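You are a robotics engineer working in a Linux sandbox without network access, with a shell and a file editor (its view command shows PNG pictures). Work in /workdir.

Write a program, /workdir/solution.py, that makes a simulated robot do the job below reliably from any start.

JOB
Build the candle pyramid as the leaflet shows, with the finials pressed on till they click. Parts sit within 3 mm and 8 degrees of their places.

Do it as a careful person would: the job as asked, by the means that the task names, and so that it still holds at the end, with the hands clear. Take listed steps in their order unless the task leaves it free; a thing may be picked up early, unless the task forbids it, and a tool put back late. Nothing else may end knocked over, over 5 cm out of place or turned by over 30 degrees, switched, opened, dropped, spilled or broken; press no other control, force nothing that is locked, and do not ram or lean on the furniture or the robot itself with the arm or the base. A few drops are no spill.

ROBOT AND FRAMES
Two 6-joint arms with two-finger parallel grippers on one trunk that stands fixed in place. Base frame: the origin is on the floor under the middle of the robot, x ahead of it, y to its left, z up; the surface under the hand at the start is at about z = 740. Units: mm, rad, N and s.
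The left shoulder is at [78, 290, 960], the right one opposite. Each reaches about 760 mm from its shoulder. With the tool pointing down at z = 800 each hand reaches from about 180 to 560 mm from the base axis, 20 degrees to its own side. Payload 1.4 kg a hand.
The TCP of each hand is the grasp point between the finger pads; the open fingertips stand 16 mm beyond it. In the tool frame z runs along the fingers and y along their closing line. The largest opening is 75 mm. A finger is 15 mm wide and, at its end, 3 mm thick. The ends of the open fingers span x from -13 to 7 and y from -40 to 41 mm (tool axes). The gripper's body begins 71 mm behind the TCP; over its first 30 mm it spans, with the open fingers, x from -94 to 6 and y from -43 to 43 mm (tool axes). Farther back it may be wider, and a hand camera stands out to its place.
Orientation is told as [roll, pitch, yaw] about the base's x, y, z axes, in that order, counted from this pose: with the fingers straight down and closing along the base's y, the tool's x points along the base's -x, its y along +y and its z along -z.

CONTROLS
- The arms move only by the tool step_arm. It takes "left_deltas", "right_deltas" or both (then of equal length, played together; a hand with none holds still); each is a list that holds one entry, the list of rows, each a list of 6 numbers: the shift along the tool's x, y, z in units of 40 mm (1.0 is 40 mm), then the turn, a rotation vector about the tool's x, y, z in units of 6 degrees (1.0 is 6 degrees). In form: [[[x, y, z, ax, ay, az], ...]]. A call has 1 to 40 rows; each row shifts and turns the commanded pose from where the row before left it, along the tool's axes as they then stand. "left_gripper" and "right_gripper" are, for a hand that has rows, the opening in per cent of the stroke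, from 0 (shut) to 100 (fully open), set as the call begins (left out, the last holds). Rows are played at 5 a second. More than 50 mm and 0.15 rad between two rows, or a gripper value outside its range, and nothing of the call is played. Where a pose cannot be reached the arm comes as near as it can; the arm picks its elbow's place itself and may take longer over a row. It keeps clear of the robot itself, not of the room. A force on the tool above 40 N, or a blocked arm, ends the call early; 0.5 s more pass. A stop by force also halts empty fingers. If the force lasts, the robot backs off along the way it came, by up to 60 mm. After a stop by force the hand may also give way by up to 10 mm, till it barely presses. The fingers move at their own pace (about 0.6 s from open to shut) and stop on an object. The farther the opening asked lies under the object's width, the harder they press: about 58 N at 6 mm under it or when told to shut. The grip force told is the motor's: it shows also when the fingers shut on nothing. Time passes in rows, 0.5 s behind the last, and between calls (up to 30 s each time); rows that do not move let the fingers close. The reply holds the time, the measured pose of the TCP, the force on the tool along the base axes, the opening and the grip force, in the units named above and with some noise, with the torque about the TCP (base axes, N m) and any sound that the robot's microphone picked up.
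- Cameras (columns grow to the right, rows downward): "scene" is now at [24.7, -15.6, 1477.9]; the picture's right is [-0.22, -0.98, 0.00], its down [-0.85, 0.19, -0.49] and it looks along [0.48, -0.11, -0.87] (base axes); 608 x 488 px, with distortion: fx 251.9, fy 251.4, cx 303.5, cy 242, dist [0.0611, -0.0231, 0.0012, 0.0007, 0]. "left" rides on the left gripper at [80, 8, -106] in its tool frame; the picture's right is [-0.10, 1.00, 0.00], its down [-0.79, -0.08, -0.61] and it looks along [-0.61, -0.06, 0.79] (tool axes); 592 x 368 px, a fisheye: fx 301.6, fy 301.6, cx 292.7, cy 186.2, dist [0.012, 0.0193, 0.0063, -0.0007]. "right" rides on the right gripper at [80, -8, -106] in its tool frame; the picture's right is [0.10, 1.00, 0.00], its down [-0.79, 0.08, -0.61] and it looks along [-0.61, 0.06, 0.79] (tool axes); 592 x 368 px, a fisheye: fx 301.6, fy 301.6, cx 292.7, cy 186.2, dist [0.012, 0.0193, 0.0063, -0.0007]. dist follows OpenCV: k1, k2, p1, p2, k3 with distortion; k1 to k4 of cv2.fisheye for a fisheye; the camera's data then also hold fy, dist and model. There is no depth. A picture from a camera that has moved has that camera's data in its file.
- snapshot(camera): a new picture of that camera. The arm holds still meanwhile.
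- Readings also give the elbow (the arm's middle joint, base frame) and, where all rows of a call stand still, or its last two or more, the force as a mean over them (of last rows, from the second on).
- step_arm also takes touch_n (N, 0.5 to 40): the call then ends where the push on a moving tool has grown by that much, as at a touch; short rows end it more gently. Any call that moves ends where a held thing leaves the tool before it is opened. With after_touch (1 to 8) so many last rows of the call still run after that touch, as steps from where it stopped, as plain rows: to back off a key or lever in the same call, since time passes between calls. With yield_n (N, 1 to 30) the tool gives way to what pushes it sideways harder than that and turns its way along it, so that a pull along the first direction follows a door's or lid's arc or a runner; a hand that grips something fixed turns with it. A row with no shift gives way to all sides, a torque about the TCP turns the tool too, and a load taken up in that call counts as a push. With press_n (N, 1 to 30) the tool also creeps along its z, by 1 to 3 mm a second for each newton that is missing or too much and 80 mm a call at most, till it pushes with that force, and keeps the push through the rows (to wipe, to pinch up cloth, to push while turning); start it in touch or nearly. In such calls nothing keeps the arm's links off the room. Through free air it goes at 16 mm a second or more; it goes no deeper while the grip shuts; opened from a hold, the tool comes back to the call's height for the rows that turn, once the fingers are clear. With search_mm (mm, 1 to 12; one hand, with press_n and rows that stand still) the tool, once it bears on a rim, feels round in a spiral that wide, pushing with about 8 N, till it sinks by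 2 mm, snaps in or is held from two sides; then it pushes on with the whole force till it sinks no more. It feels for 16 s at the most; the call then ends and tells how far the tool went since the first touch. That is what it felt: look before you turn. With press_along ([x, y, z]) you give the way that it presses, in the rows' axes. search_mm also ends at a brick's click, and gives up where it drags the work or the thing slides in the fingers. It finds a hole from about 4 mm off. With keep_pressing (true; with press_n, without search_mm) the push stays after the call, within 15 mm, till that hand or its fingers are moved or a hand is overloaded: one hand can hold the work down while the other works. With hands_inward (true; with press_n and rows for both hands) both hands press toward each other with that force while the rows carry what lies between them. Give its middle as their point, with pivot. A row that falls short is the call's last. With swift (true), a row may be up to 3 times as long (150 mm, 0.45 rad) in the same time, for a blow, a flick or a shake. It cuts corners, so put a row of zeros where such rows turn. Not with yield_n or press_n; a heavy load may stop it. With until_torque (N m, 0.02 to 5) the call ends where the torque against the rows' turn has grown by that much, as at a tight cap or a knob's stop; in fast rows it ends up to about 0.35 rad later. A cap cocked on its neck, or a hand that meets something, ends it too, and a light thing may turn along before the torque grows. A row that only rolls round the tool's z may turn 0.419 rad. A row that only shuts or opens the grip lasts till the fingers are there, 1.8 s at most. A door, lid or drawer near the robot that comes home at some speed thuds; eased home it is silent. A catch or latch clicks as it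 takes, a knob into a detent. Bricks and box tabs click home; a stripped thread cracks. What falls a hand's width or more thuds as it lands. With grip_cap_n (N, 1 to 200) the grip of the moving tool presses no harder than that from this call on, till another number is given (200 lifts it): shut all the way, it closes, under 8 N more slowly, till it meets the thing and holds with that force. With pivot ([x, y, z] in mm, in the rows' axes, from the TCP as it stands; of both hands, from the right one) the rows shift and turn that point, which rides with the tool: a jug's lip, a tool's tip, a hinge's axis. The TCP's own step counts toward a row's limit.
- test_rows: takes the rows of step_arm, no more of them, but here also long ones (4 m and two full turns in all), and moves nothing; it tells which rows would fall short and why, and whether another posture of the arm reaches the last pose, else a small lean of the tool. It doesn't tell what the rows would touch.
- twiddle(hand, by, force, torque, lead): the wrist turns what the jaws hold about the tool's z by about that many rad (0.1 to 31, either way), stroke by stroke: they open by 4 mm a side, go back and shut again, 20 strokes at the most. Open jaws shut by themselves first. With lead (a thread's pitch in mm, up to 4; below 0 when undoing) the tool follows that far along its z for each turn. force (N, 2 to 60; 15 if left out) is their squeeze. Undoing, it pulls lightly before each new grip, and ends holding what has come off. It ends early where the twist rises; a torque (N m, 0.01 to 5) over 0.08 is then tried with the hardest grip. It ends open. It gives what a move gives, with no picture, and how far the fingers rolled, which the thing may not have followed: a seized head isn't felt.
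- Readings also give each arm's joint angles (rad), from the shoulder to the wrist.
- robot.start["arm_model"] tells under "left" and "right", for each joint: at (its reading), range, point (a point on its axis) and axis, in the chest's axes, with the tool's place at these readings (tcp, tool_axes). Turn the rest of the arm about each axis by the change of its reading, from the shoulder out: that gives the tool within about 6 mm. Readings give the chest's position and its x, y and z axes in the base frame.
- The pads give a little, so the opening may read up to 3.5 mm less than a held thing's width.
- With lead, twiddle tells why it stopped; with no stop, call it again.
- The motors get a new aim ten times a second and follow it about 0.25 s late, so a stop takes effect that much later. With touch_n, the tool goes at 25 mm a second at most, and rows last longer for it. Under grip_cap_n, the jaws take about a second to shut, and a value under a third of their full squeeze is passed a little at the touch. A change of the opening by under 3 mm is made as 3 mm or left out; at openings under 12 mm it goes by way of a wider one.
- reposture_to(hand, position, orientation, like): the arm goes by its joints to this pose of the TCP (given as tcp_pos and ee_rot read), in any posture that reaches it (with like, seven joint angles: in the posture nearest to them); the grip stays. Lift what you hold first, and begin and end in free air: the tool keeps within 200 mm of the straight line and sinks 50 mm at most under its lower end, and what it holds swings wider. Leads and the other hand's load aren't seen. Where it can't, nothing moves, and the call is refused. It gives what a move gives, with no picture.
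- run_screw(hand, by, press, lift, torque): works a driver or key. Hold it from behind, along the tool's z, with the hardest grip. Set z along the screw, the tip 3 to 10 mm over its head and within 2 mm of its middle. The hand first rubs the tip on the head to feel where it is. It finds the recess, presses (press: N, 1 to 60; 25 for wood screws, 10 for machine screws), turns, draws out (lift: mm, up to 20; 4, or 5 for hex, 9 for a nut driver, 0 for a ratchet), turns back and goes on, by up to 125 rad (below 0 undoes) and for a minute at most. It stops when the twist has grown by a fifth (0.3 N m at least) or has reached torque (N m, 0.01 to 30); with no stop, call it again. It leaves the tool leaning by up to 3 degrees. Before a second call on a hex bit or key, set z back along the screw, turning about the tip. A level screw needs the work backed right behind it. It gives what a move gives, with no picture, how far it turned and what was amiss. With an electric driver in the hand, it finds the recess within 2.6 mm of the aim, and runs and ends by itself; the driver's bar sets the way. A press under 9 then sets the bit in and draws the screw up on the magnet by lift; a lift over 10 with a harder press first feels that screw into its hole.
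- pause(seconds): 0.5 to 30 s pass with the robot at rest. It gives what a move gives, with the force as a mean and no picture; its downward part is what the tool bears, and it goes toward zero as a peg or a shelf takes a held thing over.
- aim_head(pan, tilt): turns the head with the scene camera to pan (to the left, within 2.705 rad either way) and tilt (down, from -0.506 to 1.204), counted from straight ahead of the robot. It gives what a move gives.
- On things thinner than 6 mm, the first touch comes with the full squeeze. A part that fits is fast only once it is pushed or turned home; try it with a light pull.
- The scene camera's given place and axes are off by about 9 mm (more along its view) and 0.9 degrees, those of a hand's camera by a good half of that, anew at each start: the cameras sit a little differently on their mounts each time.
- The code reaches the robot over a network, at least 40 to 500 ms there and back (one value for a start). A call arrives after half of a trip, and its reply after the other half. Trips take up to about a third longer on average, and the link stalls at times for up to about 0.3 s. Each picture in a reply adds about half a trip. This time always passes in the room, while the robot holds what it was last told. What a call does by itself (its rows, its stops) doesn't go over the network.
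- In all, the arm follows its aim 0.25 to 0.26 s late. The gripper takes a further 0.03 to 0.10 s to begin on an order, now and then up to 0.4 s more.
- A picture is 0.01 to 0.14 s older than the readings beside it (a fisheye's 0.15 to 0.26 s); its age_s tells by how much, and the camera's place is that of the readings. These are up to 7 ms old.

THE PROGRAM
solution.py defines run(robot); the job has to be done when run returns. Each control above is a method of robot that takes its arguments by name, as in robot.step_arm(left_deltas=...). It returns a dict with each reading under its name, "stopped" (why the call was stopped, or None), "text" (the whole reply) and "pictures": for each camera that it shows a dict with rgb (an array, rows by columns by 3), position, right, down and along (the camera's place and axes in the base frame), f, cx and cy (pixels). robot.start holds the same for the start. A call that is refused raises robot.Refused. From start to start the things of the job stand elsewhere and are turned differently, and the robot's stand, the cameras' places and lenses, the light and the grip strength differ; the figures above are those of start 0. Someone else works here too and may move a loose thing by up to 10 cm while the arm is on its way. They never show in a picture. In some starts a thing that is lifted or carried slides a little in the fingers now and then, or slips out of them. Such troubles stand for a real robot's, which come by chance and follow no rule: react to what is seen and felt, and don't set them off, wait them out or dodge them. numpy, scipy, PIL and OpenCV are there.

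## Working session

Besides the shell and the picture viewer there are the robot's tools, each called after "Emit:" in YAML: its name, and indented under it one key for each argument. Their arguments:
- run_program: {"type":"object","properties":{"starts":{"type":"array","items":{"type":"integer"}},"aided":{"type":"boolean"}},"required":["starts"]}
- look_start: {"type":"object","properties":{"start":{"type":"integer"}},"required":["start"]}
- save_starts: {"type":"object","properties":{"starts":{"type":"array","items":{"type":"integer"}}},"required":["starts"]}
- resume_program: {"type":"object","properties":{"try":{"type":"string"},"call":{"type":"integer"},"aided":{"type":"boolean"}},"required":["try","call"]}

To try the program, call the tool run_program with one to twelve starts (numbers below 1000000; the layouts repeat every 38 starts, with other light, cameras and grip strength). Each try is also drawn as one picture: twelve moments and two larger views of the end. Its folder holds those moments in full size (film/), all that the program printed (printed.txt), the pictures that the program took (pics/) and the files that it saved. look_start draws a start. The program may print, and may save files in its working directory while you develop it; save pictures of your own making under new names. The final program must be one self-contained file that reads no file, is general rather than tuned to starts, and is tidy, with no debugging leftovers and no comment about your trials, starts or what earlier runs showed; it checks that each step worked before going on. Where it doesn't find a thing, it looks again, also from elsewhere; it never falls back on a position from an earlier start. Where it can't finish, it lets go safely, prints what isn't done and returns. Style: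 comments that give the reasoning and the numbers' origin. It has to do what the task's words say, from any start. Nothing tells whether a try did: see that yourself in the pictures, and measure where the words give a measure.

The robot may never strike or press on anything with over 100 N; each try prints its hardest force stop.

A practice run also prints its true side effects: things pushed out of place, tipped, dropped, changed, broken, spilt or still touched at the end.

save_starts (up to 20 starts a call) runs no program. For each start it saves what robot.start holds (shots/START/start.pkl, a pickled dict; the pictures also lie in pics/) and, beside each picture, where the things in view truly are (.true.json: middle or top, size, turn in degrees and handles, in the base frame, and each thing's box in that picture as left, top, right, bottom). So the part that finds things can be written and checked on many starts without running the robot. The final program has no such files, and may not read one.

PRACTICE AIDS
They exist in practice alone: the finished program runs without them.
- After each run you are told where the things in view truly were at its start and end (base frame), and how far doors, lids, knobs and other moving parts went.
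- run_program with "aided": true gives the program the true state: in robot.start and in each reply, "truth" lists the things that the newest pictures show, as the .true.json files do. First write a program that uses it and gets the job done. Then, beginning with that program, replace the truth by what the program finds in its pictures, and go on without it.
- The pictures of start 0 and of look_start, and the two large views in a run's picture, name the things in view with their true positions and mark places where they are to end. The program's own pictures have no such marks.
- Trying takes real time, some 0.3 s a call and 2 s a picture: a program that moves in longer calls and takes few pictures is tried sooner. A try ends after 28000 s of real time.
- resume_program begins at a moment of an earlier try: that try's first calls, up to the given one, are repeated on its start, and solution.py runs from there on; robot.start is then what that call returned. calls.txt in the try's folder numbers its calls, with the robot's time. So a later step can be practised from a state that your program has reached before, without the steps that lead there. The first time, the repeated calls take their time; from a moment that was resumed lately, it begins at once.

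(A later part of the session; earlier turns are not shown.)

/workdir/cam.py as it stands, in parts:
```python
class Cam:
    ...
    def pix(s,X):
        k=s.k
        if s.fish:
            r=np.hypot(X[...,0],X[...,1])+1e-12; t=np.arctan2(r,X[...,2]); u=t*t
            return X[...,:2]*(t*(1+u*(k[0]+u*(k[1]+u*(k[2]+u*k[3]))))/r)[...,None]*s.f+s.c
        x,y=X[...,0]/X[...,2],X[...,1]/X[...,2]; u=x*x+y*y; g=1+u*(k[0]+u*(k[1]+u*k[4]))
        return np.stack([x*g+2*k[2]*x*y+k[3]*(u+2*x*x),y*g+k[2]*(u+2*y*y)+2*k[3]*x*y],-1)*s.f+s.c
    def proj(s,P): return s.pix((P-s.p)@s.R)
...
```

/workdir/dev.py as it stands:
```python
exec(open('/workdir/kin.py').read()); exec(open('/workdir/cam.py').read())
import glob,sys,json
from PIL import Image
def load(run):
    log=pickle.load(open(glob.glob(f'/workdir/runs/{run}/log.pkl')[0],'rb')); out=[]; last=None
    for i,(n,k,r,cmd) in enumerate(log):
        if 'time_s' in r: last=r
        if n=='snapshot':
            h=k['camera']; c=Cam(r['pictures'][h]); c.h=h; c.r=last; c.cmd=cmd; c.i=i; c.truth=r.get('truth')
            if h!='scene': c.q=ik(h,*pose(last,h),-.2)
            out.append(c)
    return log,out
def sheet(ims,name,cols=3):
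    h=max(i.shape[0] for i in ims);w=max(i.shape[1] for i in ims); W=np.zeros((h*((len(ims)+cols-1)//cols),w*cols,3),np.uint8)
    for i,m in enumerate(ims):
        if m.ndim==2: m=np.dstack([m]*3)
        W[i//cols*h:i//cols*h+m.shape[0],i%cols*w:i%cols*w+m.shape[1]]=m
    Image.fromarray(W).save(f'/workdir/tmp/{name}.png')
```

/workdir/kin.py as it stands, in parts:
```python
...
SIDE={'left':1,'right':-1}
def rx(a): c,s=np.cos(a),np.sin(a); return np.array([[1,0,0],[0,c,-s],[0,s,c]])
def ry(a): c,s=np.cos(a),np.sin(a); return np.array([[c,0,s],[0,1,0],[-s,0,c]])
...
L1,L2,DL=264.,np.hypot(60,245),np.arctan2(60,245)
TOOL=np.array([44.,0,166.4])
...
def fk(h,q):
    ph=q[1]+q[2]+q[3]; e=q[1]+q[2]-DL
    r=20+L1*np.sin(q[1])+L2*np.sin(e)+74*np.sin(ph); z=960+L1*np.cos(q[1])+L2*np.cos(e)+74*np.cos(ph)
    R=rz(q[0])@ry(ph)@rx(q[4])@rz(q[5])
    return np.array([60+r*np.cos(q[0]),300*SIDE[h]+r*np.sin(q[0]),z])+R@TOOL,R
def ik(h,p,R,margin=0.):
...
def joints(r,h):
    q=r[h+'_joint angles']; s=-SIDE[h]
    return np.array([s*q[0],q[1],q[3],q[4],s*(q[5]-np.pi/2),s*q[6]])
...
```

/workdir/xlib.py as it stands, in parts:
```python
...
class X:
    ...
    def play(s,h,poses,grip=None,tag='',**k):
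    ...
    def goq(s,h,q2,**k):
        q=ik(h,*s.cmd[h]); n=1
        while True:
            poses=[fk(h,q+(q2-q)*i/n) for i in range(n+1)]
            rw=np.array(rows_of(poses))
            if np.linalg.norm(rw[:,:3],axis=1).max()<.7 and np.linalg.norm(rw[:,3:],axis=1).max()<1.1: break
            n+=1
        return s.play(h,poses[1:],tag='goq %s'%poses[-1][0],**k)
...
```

```bash
cd /workdir; cat > a3.py <<'E'
from dev import *
from scipy.optimize import least_squares
res=pickle.load(open('tmp/obs.pkl','rb'))
def mount(h):
    s=SIDE[h]; U,_,V=np.linalg.svd(np.array([[-.0975*s,-.7878,-.6081],[.9952,-.0772*s,-.0596*s],[0,-.611,.7916]])); return np.array([80,8.*s,-106]),U@V
def grav(h,q):
    ph=q[1]+q[2]+q[3]; e=q[1]+q[2]-DL
    R=ry(ph)@rx(q[4]); g=R@[0,0,80]
    r4=74*np.sin(ph)+g[0]; r3=r4+L2*np.sin(e); r2=r3+L1*np.sin(q[1])
    t5=np.cross(g,[0,0,-1])@ry(ph)[:,0]
    return np.array([0,(r2-350)/400,(r3-250)/250,r4/150,t5/80,0])
def model(o,x,use):
    q=o['q']+np.radians(x[:6]+use[0]*x[12:18]*grav(o['h'],o['q'])+use[1]*x[18:24]*np.tanh((o['qc']-o['q'])/.004)+use[2]*x[24:30]*(o['q']-[0,.4,1.4,1,0,0]))
    p,R=fk(o['h'],q); mp,mR=mount(o['h'])
    return p+R@(mp+x[6:9])+use[3]*x[30:33],R@Rot.from_rotvec(np.radians(x[9:12])).as_matrix()@mR
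SIG=np.r_[[4]*6,[4]*3,[.5]*3,[2]*6,[.5]*6,[1]*6,[5]*3]
for run,(L,obs) in res.items():
  log,cs=load(run); C={c.i:c for c in cs}
  for use in([0,0,0,0],[0,0,0,1],[1,0,0,1],[1,1,0,1],[1,1,1,1]):
    def f(x):
        P=L[:,:3]+x[66:].reshape(-1,3); r=[]
        for o in obs:
            c=C[o['i']]; c.p,c.R=model(o,x[:33] if o['h']=='right' else x[33:66],use)
            r.append((c.proj(P[o['ok']])-o['m']).ravel()/.4)
        return np.concatenate(r+[x[:33]/SIG,x[33:66]/SIG,x[66:]/1.5])
    s=least_squares(f,np.zeros(66+48),max_nfev=6);s=least_squares(f,s.x,loss='soft_l1',f_scale=2,max_nfev=8); e=s.fun[:-114]*.4
    print(run,use,'rms %.2f med %.2f'%(e.std(),np.median(abs(e))*1.48))
    if use in([0,0,0,1],[1,1,1,1]):
      for k in(0,33): print('   off',s.x[k:k+6],'mt',s.x[k+6:k+12],'sh',s.x[k+30:k+33],'\n   g',s.x[k+12:k+18],'bl',s.x[k+18:k+24],'gain',s.x[k+24:k+30])
  print((L[:,:3]+s.x[66:].reshape(-1,3)).T)
E
time python3 a3.py
```

```text
006_start8 [0, 0, 0, 0] rms 1.33 med 0.84
006_start8 [0, 0, 0, 1] rms 1.15 med 0.79
   off [ -0.12   1.81   2.58 -10.01  -1.     1.59] mt [ 3.81  0.89 -9.22  0.27  0.13 -0.01] sh [-21.76  -5.26  23.82] 
   g [ 0.  0.  0. -0.  0.  0.] bl [-0. -0. -0.  0. -0. -0.] gain [-0. -0.  0.  0. -0. -0.]
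   off [-1.08  1.04  0.97  1.16 -2.09  1.1 ] mt [-2.76  2.68 -7.25  0.08 -0.36 -0.08] sh [14.75  4.53  6.6 ] 
   g [ 0.  0.  0. -0. -0. -0.] bl [ 0. -0.  0. -0.  0.  0.] gain [-0. -0. -0.  0. -0. -0.]
006_start8 [1, 0, 0, 1] rms 1.09 med 0.80
006_start8 [1, 1, 0, 1] rms 0.93 med 0.48
006_start8 [1, 1, 1, 1] rms 0.83 med 0.46
   off [ -0.01   0.54   6.35 -12.53  -0.92   1.64] mt [  1.87   1.41 -17.61   0.39   0.18  -0.03] sh [-13.89  -2.64  17.93] 
   g [-0.   -2.32  2.14 -1.89 -0.12  0.  ] bl [-0.16 -0.01 -0.01  0.02 -0.12 -0.08] gain [-0.01  0.13 -1.67 -0.77  1.09 -0.05]
   off [-0.75  0.12  2.08  1.   -2.2   1.36] mt [-2.33  3.06 -4.95  0.11 -0.53 -0.08] sh [17.9  -3.27  3.6 ] 
   g [-0.    0.55 -1.13  0.63 -3.1  -0.  ] bl [-0.18 -0.12 -0.04 -0.04 -0.14 -0.08] gain [ 0.09 -0.48 -0.57 -0.27 -2.96  0.05]
[[ 585.14  585.37  503.83  504.04  656.06  683.9   606.88  579.61  484.16  511.14  478.72  452.05  359.84  360.13  360.19  360.14]
 [ -31.13   50.42   50.63  -31.1  -284.93 -209.13 -181.8  -257.96 -218.65 -186.37 -159.3  -191.93  -86.51  -40.18    6.63   53.5 ]
 [ 758.42  758.27  759.68  759.61  746.93  745.78  747.57  748.57  749.73  748.69  749.54  749.83  766.07  765.38  765.27  765.11]]
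006_start10 [0, 0, 0, 0] rms 0.59 med 0.45
006_start10 [0, 0, 0, 1] rms 0.59 med 0.43
   off [-0.42  0.95  0.14  1.28 -1.32 -1.49] mt [-2.38  8.91 -1.43 -0.18 -0.38 -0.23] sh [8.82 0.2  5.41] 
   g [ 0.  0.  0. -0. -0. -0.] bl [-0.  0. -0. -0.  0. -0.] gain [ 0. -0.  0.  0. -0.  0.]
   off [-0.65  0.35  1.25  0.33 -0.71  3.91] mt [ 0.25  1.86 -6.94  0.33  0.24 -0.01] sh [10.84  0.97  2.23] 
   g [-0.  0. -0.  0.  0.  0.] bl [ 0. -0.  0.  0.  0.  0.] gain [ 0. -0.  0.  0.  0.  0.]
006_start10 [1, 0, 0, 1] rms 0.56 med 0.44
006_start10 [1, 1, 0, 1] rms 0.36 med 0.28
006_start10 [1, 1, 1, 1] rms 0.35 med 0.26
   off [-0.44  0.91 -0.59  2.02 -1.36 -1.44] mt [-3.42  8.14  0.5  -0.23 -0.44 -0.21] sh [8.8  0.17 2.37] 
   g [-0.    0.58 -0.21  0.22  0.92 -0.  ] bl [-0.16 -0.09 -0.   -0.04 -0.1  -0.05] gain [ 0.04 -0.14  0.01 -0.08  0.73 -0.03]
   off [-0.22  0.56  0.2   1.2  -0.65  4.25] mt [ 1.17  1.39 -2.36  0.35 -0.01  0.01] sh [10.81 -1.95  2.33] 
   g [-0.    2.54 -1.25  1.38  1.32 -0.  ] bl [-0.24 -0.24 -0.1  -0.02 -0.17 -0.12] gain [ 0.14 -0.1   0.74  0.55  0.77  0.13]
[[ 486.32  486.63  404.08  403.97  546.23  568.56  489.01  467.07  369.91  395.01  361.24  335.74  258.02  258.15  258.32  258.42]
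 [ -30.73   51.77   51.94  -30.54 -252.28 -173.6  -151.16 -230.34 -230.45 -196.21 -170.65 -204.57  -86.27  -39.13    8.11   55.34]
 [ 758.47  758.27  759.66  759.66  746.77  746.01  747.76  748.06  748.91  749.13  749.47  749.95  766.08  765.88  765.69  765.71]]
006_start21 [0, 0, 0, 0] rms 0.64 med 0.57
006_start21 [0, 0, 0, 1] rms 0.61 med 0.53
   off [ 0.16  0.84  0.74 -0.28  1.51  1.1 ] mt [-2.04  5.97 -0.07 -0.06 -0.03 -0.14] sh [2.6  2.85 6.69] 
   g [ 0. -0.  0.  0.  0.  0.] bl [-0.  0. -0.  0.  0.  0.] gain [-0.  0. -0.  0. -0.  0.]
   off [-0.45  0.74  0.53 -3.68 -0.66 -1.52] mt [ 3.64 -1.4  -8.84 -0.87 -0.58  0.03] sh [-8.13  5.64  9.23] 
   g [-0. -0.  0.  0. -0. -0.] bl [-0. -0.  0. -0. -0. -0.] gain [-0. -0. -0.  0.  0.  0.]
006_start21 [1, 0, 0, 1] rms 0.57 med 0.47
006_start21 [1, 1, 0, 1] rms 0.35 med 0.32
006_start21 [1, 1, 1, 1] rms 0.33 med 0.30
   off [0.33 0.23 0.21 0.9  1.68 1.26] mt [-1.54  5.67  5.64 -0.09 -0.19 -0.14] sh [4.92 3.64 4.93] 
   g [-0.    1.98 -1.53  0.88 -2.99 -0.  ] bl [-0.13 -0.06 -0.02 -0.04 -0.03 -0.06] gain [-0.04 -0.85  0.09 -0.15 -3.69 -0.03]
   off [-0.53 -0.03 -1.11 -1.09 -0.68 -1.65] mt [  2.8   -1.11 -12.57  -0.83  -0.42   0.02] sh [-3.93  3.34 -7.64] 
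   g [-0.    0.61 -0.71 -0.62 -0.49  0.  ] bl [-0.18 -0.06 -0.03 -0.06 -0.08 -0.07] gain [ 0.01  0.27  0.03 -0.9  -0.32 -0.07]
[[ 586.09  586.64  503.88  504.    625.98  552.87  590.13  662.82  430.62  396.4   420.46  455.45  358.02  358.16  358.21  358.19]
 [ -30.67   51.7    52.01  -30.45 -174.16 -210.74 -284.39 -247.37 -271.8  -296.58 -330.84 -306.47  -86.14  -39.02    8.13   55.34]
 [ 758.47  757.82  759.15  759.3   747.48  748.39  748.28  747.32  750.49  750.94  751.13  750.12  765.41  765.12  764.82  764.6 ]]
real	1m35.922s
user	1m47.789s
sys	0m0.238s
```

```bash
cd /workdir; cat > a4.py <<'E'
from dev import *
from scipy.optimize import least_squares
res=pickle.load(open('tmp/obs.pkl','rb'))
def mount(h):
    s=SIDE[h]; U,_,V=np.linalg.svd(np.array([[-.0975*s,-.7878,-.6081],[.9952,-.0772*s,-.0596*s],[0,-.611,.7916]])); return np.array([80,8.*s,-106]),U@V
def grav(h,q):
    ph=q[1]+q[2]+q[3]; e=q[1]+q[2]-DL
    R=ry(ph)@rx(q[4]); g=R@[0,0,80]
    r4=74*np.sin(ph)+g[0]; r3=r4+L2*np.sin(e); r2=r3+L1*np.sin(q[1])
    t5=np.cross(g,[0,0,-1])@ry(ph)[:,0]
    return np.array([0,(r2-350)/400,(r3-250)/250,r4/150,t5/80,0])
G=dict(off=[6]*6,mt=[5]*3,mr=[.5]*3,g=[2]*6,bl=[.5]*6,gain=[2]*6,sh=[30]*3,l1=[30]*3,l4=[30]*3,l5=[30]*3,r4=[5]*3,r0=[3]*3,mz=[100],ln=[10,10])
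E=lambda s,a:Rot.from_euler(s,a[:,None]).as_matrix()
def model(h,D,X):
    q=D['q']+np.radians(X['off']+X['g']*D['g']+X['bl']*D['s']+X['gain']*(D['q']-[0,.4,1.4,1,0,0]))
    ph=q[:,1]+q[:,2]+q[:,3]; e=q[:,1]+q[:,2]-DL
    R1=Rot.from_rotvec(np.radians(X['r0'])).as_matrix()@E('z',q[:,0]);R4=R1@E('y',ph)@Rot.from_rotvec(np.radians(X['r4'])).as_matrix();R5=R4@E('x',q[:,4]);R=R5@E('z',q[:,5])
    a,b=L1+X['ln'][0],L2+X['ln'][1]
    v=np.stack([20+a*np.sin(q[:,1])+b*np.sin(e),0*e,a*np.cos(q[:,1])+b*np.cos(e)],1)+X['l1']
    mp,mR=mount(h)
    p=[60,300*SIDE[h],960]+X['sh']+np.einsum('nij,nj->ni',R1,v)+R4@([0,0,74]+X['l4'])+R5@X['l5']+R@(TOOL+mp+X['mt']+[0,0,X['mz'][0]])
    return p,R@Rot.from_rotvec(np.radians(X['mr'])).as_matrix()@mR
for run,(L,obs) in res.items():
  log,cs=load(run); C={c.i:c for c in cs}; DD={}
  L[:4,2]=759;L[4:8,2]=748;L[8:12,2]=750;L[12:,2]=765; L[12:,1]-=np.arange(1,5)*.8
  for h in SIDE:
    O=[o for o in obs if o['h']==h and len(o['ok'])>=11]
    DD[h]=dict(q=np.array([o['q'] for o in O]),g=np.array([grav(h,o['q']) for o in O]),s=np.array([np.tanh((o['qc']-o['q'])/.004) for o in O]),n=np.concatenate([[i]*len(o['ok']) for i,o in enumerate(O)]),ok=np.concatenate([o['ok'] for o in O]),m=np.concatenate([o['m'] for o in O]),c=C[O[0]['i']])
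    S=[]
    for o in O:
        qs=[joints(r,h) for n,k,r,cmd in log[:o['i']] if n=='pause']
        S.append(np.clip((qs[-1]-qs[-2])/.005,-1,1) if len(qs)>1 else np.sign(o['qc']-o['q']))
    DD[h]['s']=np.array(S)
  b=['off','mt','mr','bl']
  for use in(b,b+['g'],b+['g','sh'],b+['g','l4'],b+['g','l5'],b+['g','mz'],b+['g','gain'],list(G)):
    sig=np.concatenate([G[k] for k in use]);n=len(sig)
    def un(x):
        X={k:np.zeros(len(G[k])) for k in G};i=0
        for k in use: X[k]=x[i:i+len(G[k])];i+=len(G[k])
        return X
    def f(x):
        P=L[:,:3]+x[2*n:].reshape(-1,3); r=[]
        for i,h in enumerate(SIDE):
            D=DD[h];p,R=model(h,D,un(x[i*n:i*n+n]))
            r.append((D['c'].pix(np.einsum('ni,nij->nj',P[D['ok']]-p[D['n']],R[D['n']]))-D['m']).ravel()/.3)
        return np.concatenate(r+[x[:n]/sig,x[n:2*n]/sig,x[2*n:]/.7])
    s=least_squares(f,np.zeros(2*n+48),method='lm'); e=s.fun[:-2*n-48]*.3
    print(run,use[4:],'rms %.2f med %.2f cost %.0f'%(e.std(),np.median(abs(e))*1.48,s.cost))
    if len(use) in(5,len(G)):
      for k in(0,n): print('   ',' '.join(f'{a}{v}' for a,v in un(s.x[k:k+n]).items() if a in use))
E
time OMP_NUM_THREADS=1 python3 a4.py
```

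```text
006_start8 [] rms 0.84 med 0.61 cost 3640
006_start8 ['g'] rms 0.57 med 0.53 cost 1643
    off[-0.03  2.08 -1.21  1.97 -2.26  1.02] mt[ -3.11   2.09 -10.22] mr[-0.11 -0.26 -0.04] g[ 0.   -0.99  0.68 -0.63 -1.08  0.  ] bl[-0.16 -0.1  -0.02 -0.04 -0.17 -0.1 ]
    off[  1.28  -2.32   7.46 -10.79  -0.42   1.65] mt[  5.98   0.18 -27.07] mr[ 0.01  0.02 -0.  ] g[ 0.    3.15 -6.32  2.7   0.05  0.  ] bl[-0.09 -0.05 -0.08 -0.12  0.02 -0.12]
006_start8 ['g', 'sh'] rms 0.39 med 0.38 cost 684
006_start8 ['g', 'l4'] rms 0.53 med 0.48 cost 1363
006_start8 ['g', 'l5'] rms 0.54 med 0.49 cost 1403
006_start8 ['g', 'mz'] rms 0.57 med 0.53 cost 1626
006_start8 ['g', 'gain'] rms 0.48 med 0.46 cost 1212
006_start8 ['bl', 'gain', 'sh', 'l1', 'l4', 'l5', 'r4', 'r0', 'mz', 'ln'] rms 0.35 med 0.28 cost 545
    off[-0.77  0.63  0.25  1.11 -1.32  1.03] mt[-2.98  2.28 -0.02] mr[-0.07 -0.37 -0.05] g[ 0.    1.46 -0.02 -0.   -2.1   0.  ] bl[-0.14 -0.1  -0.02 -0.04 -0.14 -0.12] gain[ 0.64 -0.64  0.08  0.05 -1.66  0.11] sh[16.94 -2.05 -0.13] l1[-11.21   1.12  -0.09] l4[-1.44  1.15  4.84] l5[-1.46 -0.45 -0.57] r4[-0.94  0.78 -0.27] r0[-0.09 -0.36 -0.19] mz[-7.74] ln[-0.16  1.  ]
    off[ 0.74  0.87  0.85 -3.81 -0.15  1.69] mt[ 1.52 -3.25  0.01] mr[-0.36  0.17  0.08] g[ 0.    4.82 -0.3  -0.79  2.03  0.  ] bl[-0.05 -0.07 -0.01 -0.01  0.02 -0.21] gain[-1.04 -3.74 -1.12 -0.07 -0.13  0.05] sh[-32.67 -10.09  -1.38] l1[ 7.06 -0.27 -0.53] l4[-4.71 -0.16 -8.38] l5[-4.72  2.16  0.51] r4[-0.09 -2.65  0.1 ] r0[ 0.19 -1.37  0.19] mz[4.33] ln[ 6.58 -3.65]
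006_start10 [] rms 0.46 med 0.40 cost 1338
006_start10 ['g'] rms 0.45 med 0.39 cost 1246
    off[ 0.19  0.8  -0.01  0.84 -0.67  4.39] mt[ 0.36  0.79 -4.67] mr[0.31 0.15 0.01] g[ 0.   -0.01 -0.38  0.44 -0.21  0.  ] bl[-0.2  -0.09  0.02 -0.05 -0.15 -0.16]
    off[-0.73  1.47 -2.06  2.64 -1.31 -2.23] mt[-2.74  7.28 -0.42] mr[-0.23 -0.44 -0.17] g[ 0.   -0.14  1.87 -1.15 -0.26  0.  ] bl[-0.19 -0.04  0.09 -0.04 -0.14 -0.06]
006_start10 ['g', 'sh'] rms 0.37 med 0.28 cost 729
006_start10 ['g', 'l4'] rms 0.43 med 0.36 cost 1094
006_start10 ['g', 'l5'] rms 0.44 med 0.38 cost 1209
006_start10 ['g', 'mz'] rms 0.45 med 0.39 cost 1246
006_start10 ['g', 'gain'] rms 0.41 med 0.34 cost 1045
006_start10 ['bl', 'gain', 'sh', 'l1', 'l4', 'l5', 'r4', 'r0', 'mz', 'ln'] rms 0.34 med 0.25 cost 635
    off[-0.11  1.24  1.02 -0.14 -0.31  4.11] mt[0.72 0.42 0.01] mr[0.2  0.07 0.02] g[ 0.    2.53 -2.52  2.53  2.64  0.  ] bl[-0.2  -0.13 -0.01 -0.02 -0.17 -0.17] gain[ 0.27 -0.61  0.54  1.03  1.76  0.17] sh[ 8.34 -1.1   2.4 ] l1[1.25 0.16 2.27] l4[ 2.36  0.02 -4.24] l5[2.42 0.72 0.1 ] r4[-0.23 -0.11  0.01] r0[-0.39 -0.54 -0.03] mz[1.11] ln[-0.11  2.27]
    off[-0.31  0.75 -1.01  1.98 -0.83 -1.59] mt[-3.91  7.67  0.01] mr[-0.33 -0.31 -0.17] g[ 0.    1.48  0.9  -1.7   1.    0.  ] bl[-0.16 -0.08  0.   -0.04 -0.11 -0.1 ] gain[-0.03 -1.34 -0.93 -1.21  0.47  0.06] sh[ 7.02 -0.66 -3.5 ] l1[-7.39 -0.5  -3.54] l4[-2.41 -0.46 -0.95] l5[-2.38  0.39  0.24] r4[-0.55  1.38 -0.06] r0[-0.03 -0.66 -0.08] mz[2.11] ln[4.79 4.19]
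006_start21 [] rms 0.57 med 0.54 cost 1698
006_start21 ['g'] rms 0.50 med 0.47 cost 1242
    off[-0.71 -0.67  1.93 -3.8  -0.69 -1.55] mt[  3.87  -2.26 -11.18] mr[-0.98 -0.7   0.04] g[ 0.    1.27 -2.02  1.01 -0.06  0.  ] bl[-0.11 -0.06 -0.04 -0.05 -0.09 -0.09]
    off[ 0.11  0.67 -1.22  1.47  1.71  1.13] mt[-2.35  6.25  6.2 ] mr[-0.07 -0.25 -0.12] g[ 0.    0.11  2.09 -0.88  0.26  0.  ] bl[-0.11 -0.09 -0.04 -0.06 -0.07 -0.09]
006_start21 ['g', 'sh'] rms 0.41 med 0.38 cost 795
006_start21 ['g', 'l4'] rms 0.46 med 0.40 cost 1040
006_start21 ['g', 'l5'] rms 0.47 med 0.42 cost 1069
006_start21 ['g', 'mz'] rms 0.50 med 0.47 cost 1238
006_start21 ['g', 'gain'] rms 0.42 med 0.40 cost 892
006_start21 ['bl', 'gain', 'sh', 'l1', 'l4', 'l5', 'r4', 'r0', 'mz', 'ln'] rms 0.34 med 0.28 cost 562
    off[-0.28 -0.16 -2.63  0.78 -0.35 -1.45] mt[-0.29 -2.56 -0.02] mr[-1.03 -0.14  0.05] g[ 0.   -0.09  4.16 -3.04  1.47  0.  ] bl[-0.12 -0.04 -0.02 -0.04 -0.11 -0.1 ] gain[ 0.2   0.82 -0.38 -2.39  1.    0.08] sh[-13.19   3.52  -6.34] l1[-1.2   0.86 -6.17] l4[-6.37  0.82  7.47] l5[-6.35  1.11 -0.7 ] r4[-0.26  0.55 -0.19] r0[-0.66 -1.26 -0.08] mz[-4.17] ln[-0.92 -5.64]
    off[ 0.25 -0.57 -1.04  2.1   1.19  1.28] mt[-2.45  5.57  0.  ] mr[-0.22 -0.15 -0.11] g[ 0.    3.29 -1.32 -1.94 -5.52  0.  ] bl[-0.11 -0.11 -0.05 -0.06 -0.04 -0.08] gain[ 0.03 -3.42 -1.94 -2.46 -5.79 -0.  ] sh[ 6.65  4.35 -9.09] l1[-21.49  -0.45  -9.07] l4[-2.47 -0.53  1.58] l5[-2.44  3.56 -0.05] r4[ 0.86  1.46 -0.09] r0[-0.01  0.21  0.06] mz[1.33] ln[10.52 13.27]
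real	0m9.236s
user	0m8.914s
sys	0m0.199s
```

```bash
cd /workdir; cat > exp.py <<'E'
def main(x):
    go,snap,goj=x.go,x.snap,x.goj
    # side views of the grippers
    goj('left',[400,300,1010],(-30,40)); goj('right',[400,-300,1010],(30,40))
    for h in('left','right'):
        for g in(100,75,50,25,0,100):
            x.play(h,[x.cmd[h]]*4,grip=g); snap(h)
    goj('right',[420,-100,1040],(0,45)); goj('left',[370,30,1060],(-90,50),grip=100); snap('left')
    goj('left',[370,30,1110],(-90,50)); snap('left')
    goj('left',[340,100,1150],(-90,50)); snap('left')
    x.play('right',[x.cmd['right']]*4,grip=20)
    goj('right',[400,-100,1040],(90,0+30)); goj('left',[400,100,1130],(-90,50)); snap('left'); snap('right')
    x.play('right',[x.cmd['right']]*4,grip=100);snap('left')
    goj('right',[380,-150,960],(-60,0)); goj('left',[310,30,1060],(-60,50)); snap('left')
    x.play('right',[x.cmd['right']]*4,grip=20);snap('left')
    goj('right',[380,-150,960],(30,0));snap('left')
    goj('left',[300,420,1000],(20,20))
    # joint hysteresis
    h='right'; goj(h,[430,-10,860],(35,20),grip=100)
    q0=ik(h,*x.cmd[h]); x.quiet=True
    for j,a in enumerate([.03,.03,.04,.05,.05,.06]):
        for t in list(np.linspace(0,1,7))+list(np.linspace(1,-1,13))[1:]+list(np.linspace(-1,1,13))[1:]+[0]:
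            q=q0.copy();q[j]+=a*t; x.goq(h,q); snap(h)
E
cat kin.py xlib.py exp.py > solution.py
```

```text
(no output)
```

Emit:
run_program:
  starts: [10]
  aided: true

```text
start 10: the program ran to its end; ended at 292 s after 431 calls; force stops 0; side effects: none; picture: runs/007_start10/film.png
truly, at the start (base frame, mm): pyramid base middle [445.0, 10.0, 755.0], turned -90.0 degrees; maple turntable middle [366.0, -201.0, 753.0], turned -82.0 degrees; cherry crown middle [518.0, -202.0, 752.0], turned -105.0 degrees; fan shaft middle [258.0, -134.0, 825.0], turned -90.0 degrees; vane wheel middle [480.0, 217.0, 763.0], turned -175.0 degrees; maple pillar middle [312.0, 277.0, 822.0], turned -90.0 degrees; turned tree middle [203.0, 185.0, 767.0], turned -162.0 degrees; red candle middle [258.0, 277.0, 780.0], turned -90.0 degrees; maple pillar middle [312.0, 229.0, 822.0], turned -90.0 degrees; turned tree middle [201.0, -294.0, 767.0], turned 13.0 degrees; red candle middle [258.0, 229.0, 780.0], turned -90.0 degrees; maple pillar middle [312.0, 181.0, 822.0], turned -90.0 degrees; turned tree middle [320.0, 10.0, 767.0], turned -176.0 degrees; red candle middle [258.0, 181.0, 780.0], turned -90.0 degrees; maple pillar middle [312.0, 133.0, 822.0], turned -90.0 degrees; turned tree middle [299.0, -118.0, 767.0], turned -137.0 degrees
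truly, at the end (base frame, mm): pyramid base middle [445.0, 10.0, 755.0], turned -90.0 degrees; maple turntable middle [366.0, -201.0, 753.0], turned -82.0 degrees; cherry crown middle [518.0, -202.0, 752.0], turned -105.0 degrees; fan shaft middle [258.0, -134.0, 825.0], turned -90.0 degrees; vane wheel middle [480.0, 217.0, 763.0], turned -175.0 degrees; maple pillar middle [312.0, 277.0, 822.0], turned -90.0 degrees; turned tree middle [203.0, 185.0, 767.0], turned -162.0 degrees; red candle middle [258.0, 277.0, 780.0], turned -90.0 degrees; maple pillar middle [312.0, 229.0, 822.0], turned -90.0 degrees; turned tree middle [201.0, -294.0, 767.0], turned 13.0 degrees; red candle middle [258.0, 229.0, 780.0], turned -90.0 degrees; maple pillar middle [312.0, 181.0, 822.0], turned -90.0 degrees; turned tree middle [320.0, 10.0, 767.0], turned -176.0 degrees; red candle middle [258.0, 181.0, 780.0], turned -90.0 degrees; maple pillar middle [312.0, 133.0, 822.0], turned -90.0 degrees; turned tree middle [299.0, -118.0, 767.0], turned -137.0 degrees
1 l goq [ 400.  300. 1010.] -> [396.7, 299.6, 1006.2] [ -1.2 -37.5 -27.8] [6.4, -0.4, 4.3] 74.9 0.0 
2 r goq [ 400. -300. 1010.] -> [397.5, -299.8, 1007.7] [  1.6 -37.5  27. ] [6.6, 0.2, 5.4] 74.9 0.0 
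3 l  -> [397.9, 299.1, 1006.5] [ -1.  -38.  -28.5] [7.2, -0.5, 3.9] 74.9 0.1 
5 l  -> [398.0, 299.2, 1006.4] [ -0.8 -38.  -28.9] [5.4, -1.1, 3.1] 56.2 0.0 
7 l  -> [398.0, 299.0, 1006.5] [ -0.9 -38.  -28.8] [6.3, -0.4, 3.5] 38.2 0.0 
9 l  -> [398.0, 298.8, 1006.6] [ -1.  -38.1 -28.8] [6.5, -0.2, 3.0] 19.1 0.1 
11 l  -> [398.0, 298.7, 1006.6] [ -0.9 -38.1 -28.8] [5.9, -0.3, 3.1] 0.0 42.2 
13 l  -> [398.0, 298.7, 1006.6] [ -0.9 -38.1 -28.8] [5.9, -0.3, 4.1] 74.9 0.1 
15 r  -> [399.6, -300.2, 1007.4] [  0.7 -38.   28.4] [6.7, -1.4, 4.0] 74.9 0.0 
17 r  -> [399.9, -299.5, 1007.7] [  0.8 -38.2  28.5] [8.3, 0.1, 4.0] 56.2 0.0 
19 r  -> [399.4, -299.4, 1007.9] [  0.6 -38.3  28.8] [7.5, -1.5, 3.4] 37.1 0.0 
21 r  -> [399.4, -298.9, 1007.9] [  0.7 -38.4  28.9] [3.2, 0.7, 2.0] 19.1 0.0 
23 r  -> [399.4, -298.8, 1007.9] [  0.7 -38.4  28.9] [5.6, -0.5, 2.0] 0.0 41.5 
25 r  -> [399.4, -298.8, 1007.9] [  0.7 -38.4  28.9] [5.3, -0.1, 2.7] 74.9 0.0 
27 r goq [ 420. -100. 1040.] -> [410.1, -102.4, 1034.5] [ -1.2 -42.6   3.7] [-6.7, -6.4, -4.4] 74.9 0.1 
28 l goq [ 370.   30. 1060.] -> [373.6, 33.6, 1061.0] [  1.4 -49.8 -89.5] [-8.4, 2.8, -6.2] 74.9 0.0 
30 l goq [ 370.   30. 1110.] -> [376.9, 31.4, 1117.9] [  4.4 -50.9 -92. ] [-9.1, 3.4, -6.6] 74.9 0.1 
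UNREACH left [340, 100, 1150] (-90, 50)
33 r  -> [412.0, -104.5, 1035.4] [ -1.1 -43.2   1.8] [-6.2, -4.7, -5.3] 14.8 0.0 
34 r goq [ 400. -100. 1040.] -> [400.8, -100.6, 1041.2] [ -1.4 -29.1  89. ] [-10.3, -1.7, -6.8] 14.8 0.1 
UNREACH left [400, 100, 1130] (-90, 50)
37 r  -> [398.6, -99.3, 1041.5] [ -1.2 -29.6  90. ] [1.2, 1.3, 0.6] 74.9 0.0 
39 r goq [ 380. -150.  960.] -> [375.7, -145.2, 963.1] [ -0.4   1.4 -57.3] [6.4, 2.6, 3.2] 74.9 0.1 
40 l goq [ 310.   30. 1060.] -> [304.9, 33.0, 1051.7] [ -1.1 -47.3 -61.7] [6.4, -2.6, 4.2] 74.9 0.0 
42 r  -> [376.3, -146.0, 961.2] [ -0.7   1.  -58.9] [6.6, 3.0, 3.5] 15.1 0.0 
44 r goq [ 380. -150.  960.] -> [379.6, -147.4, 961.3] [ 0.8 -1.2 27.7] [-9.0, -5.4, -4.2] 15.1 0.1 
46 l goq [ 300.  420. 1000.] -> [310.3, 419.2, 1006.2] [ -0.1 -22.5  18.3] [-0.6, -1.2, 0.1] 74.9 0.0 
47 r goq [430. -10. 860.] -> [428.4, -8.9, 874.1] [  0.8 -20.5  35.7] [0.0, -1.2, 3.0] 74.9 0.1
```

```bash
cd /workdir; cat > a5.py <<'E'
from dev import *
log,cs=load('007_start10')
sheet([c.rgb[::-1,::-1] for c in cs[9:21]],'a')
E
python3 a5.py
```

```text
(no output)
```

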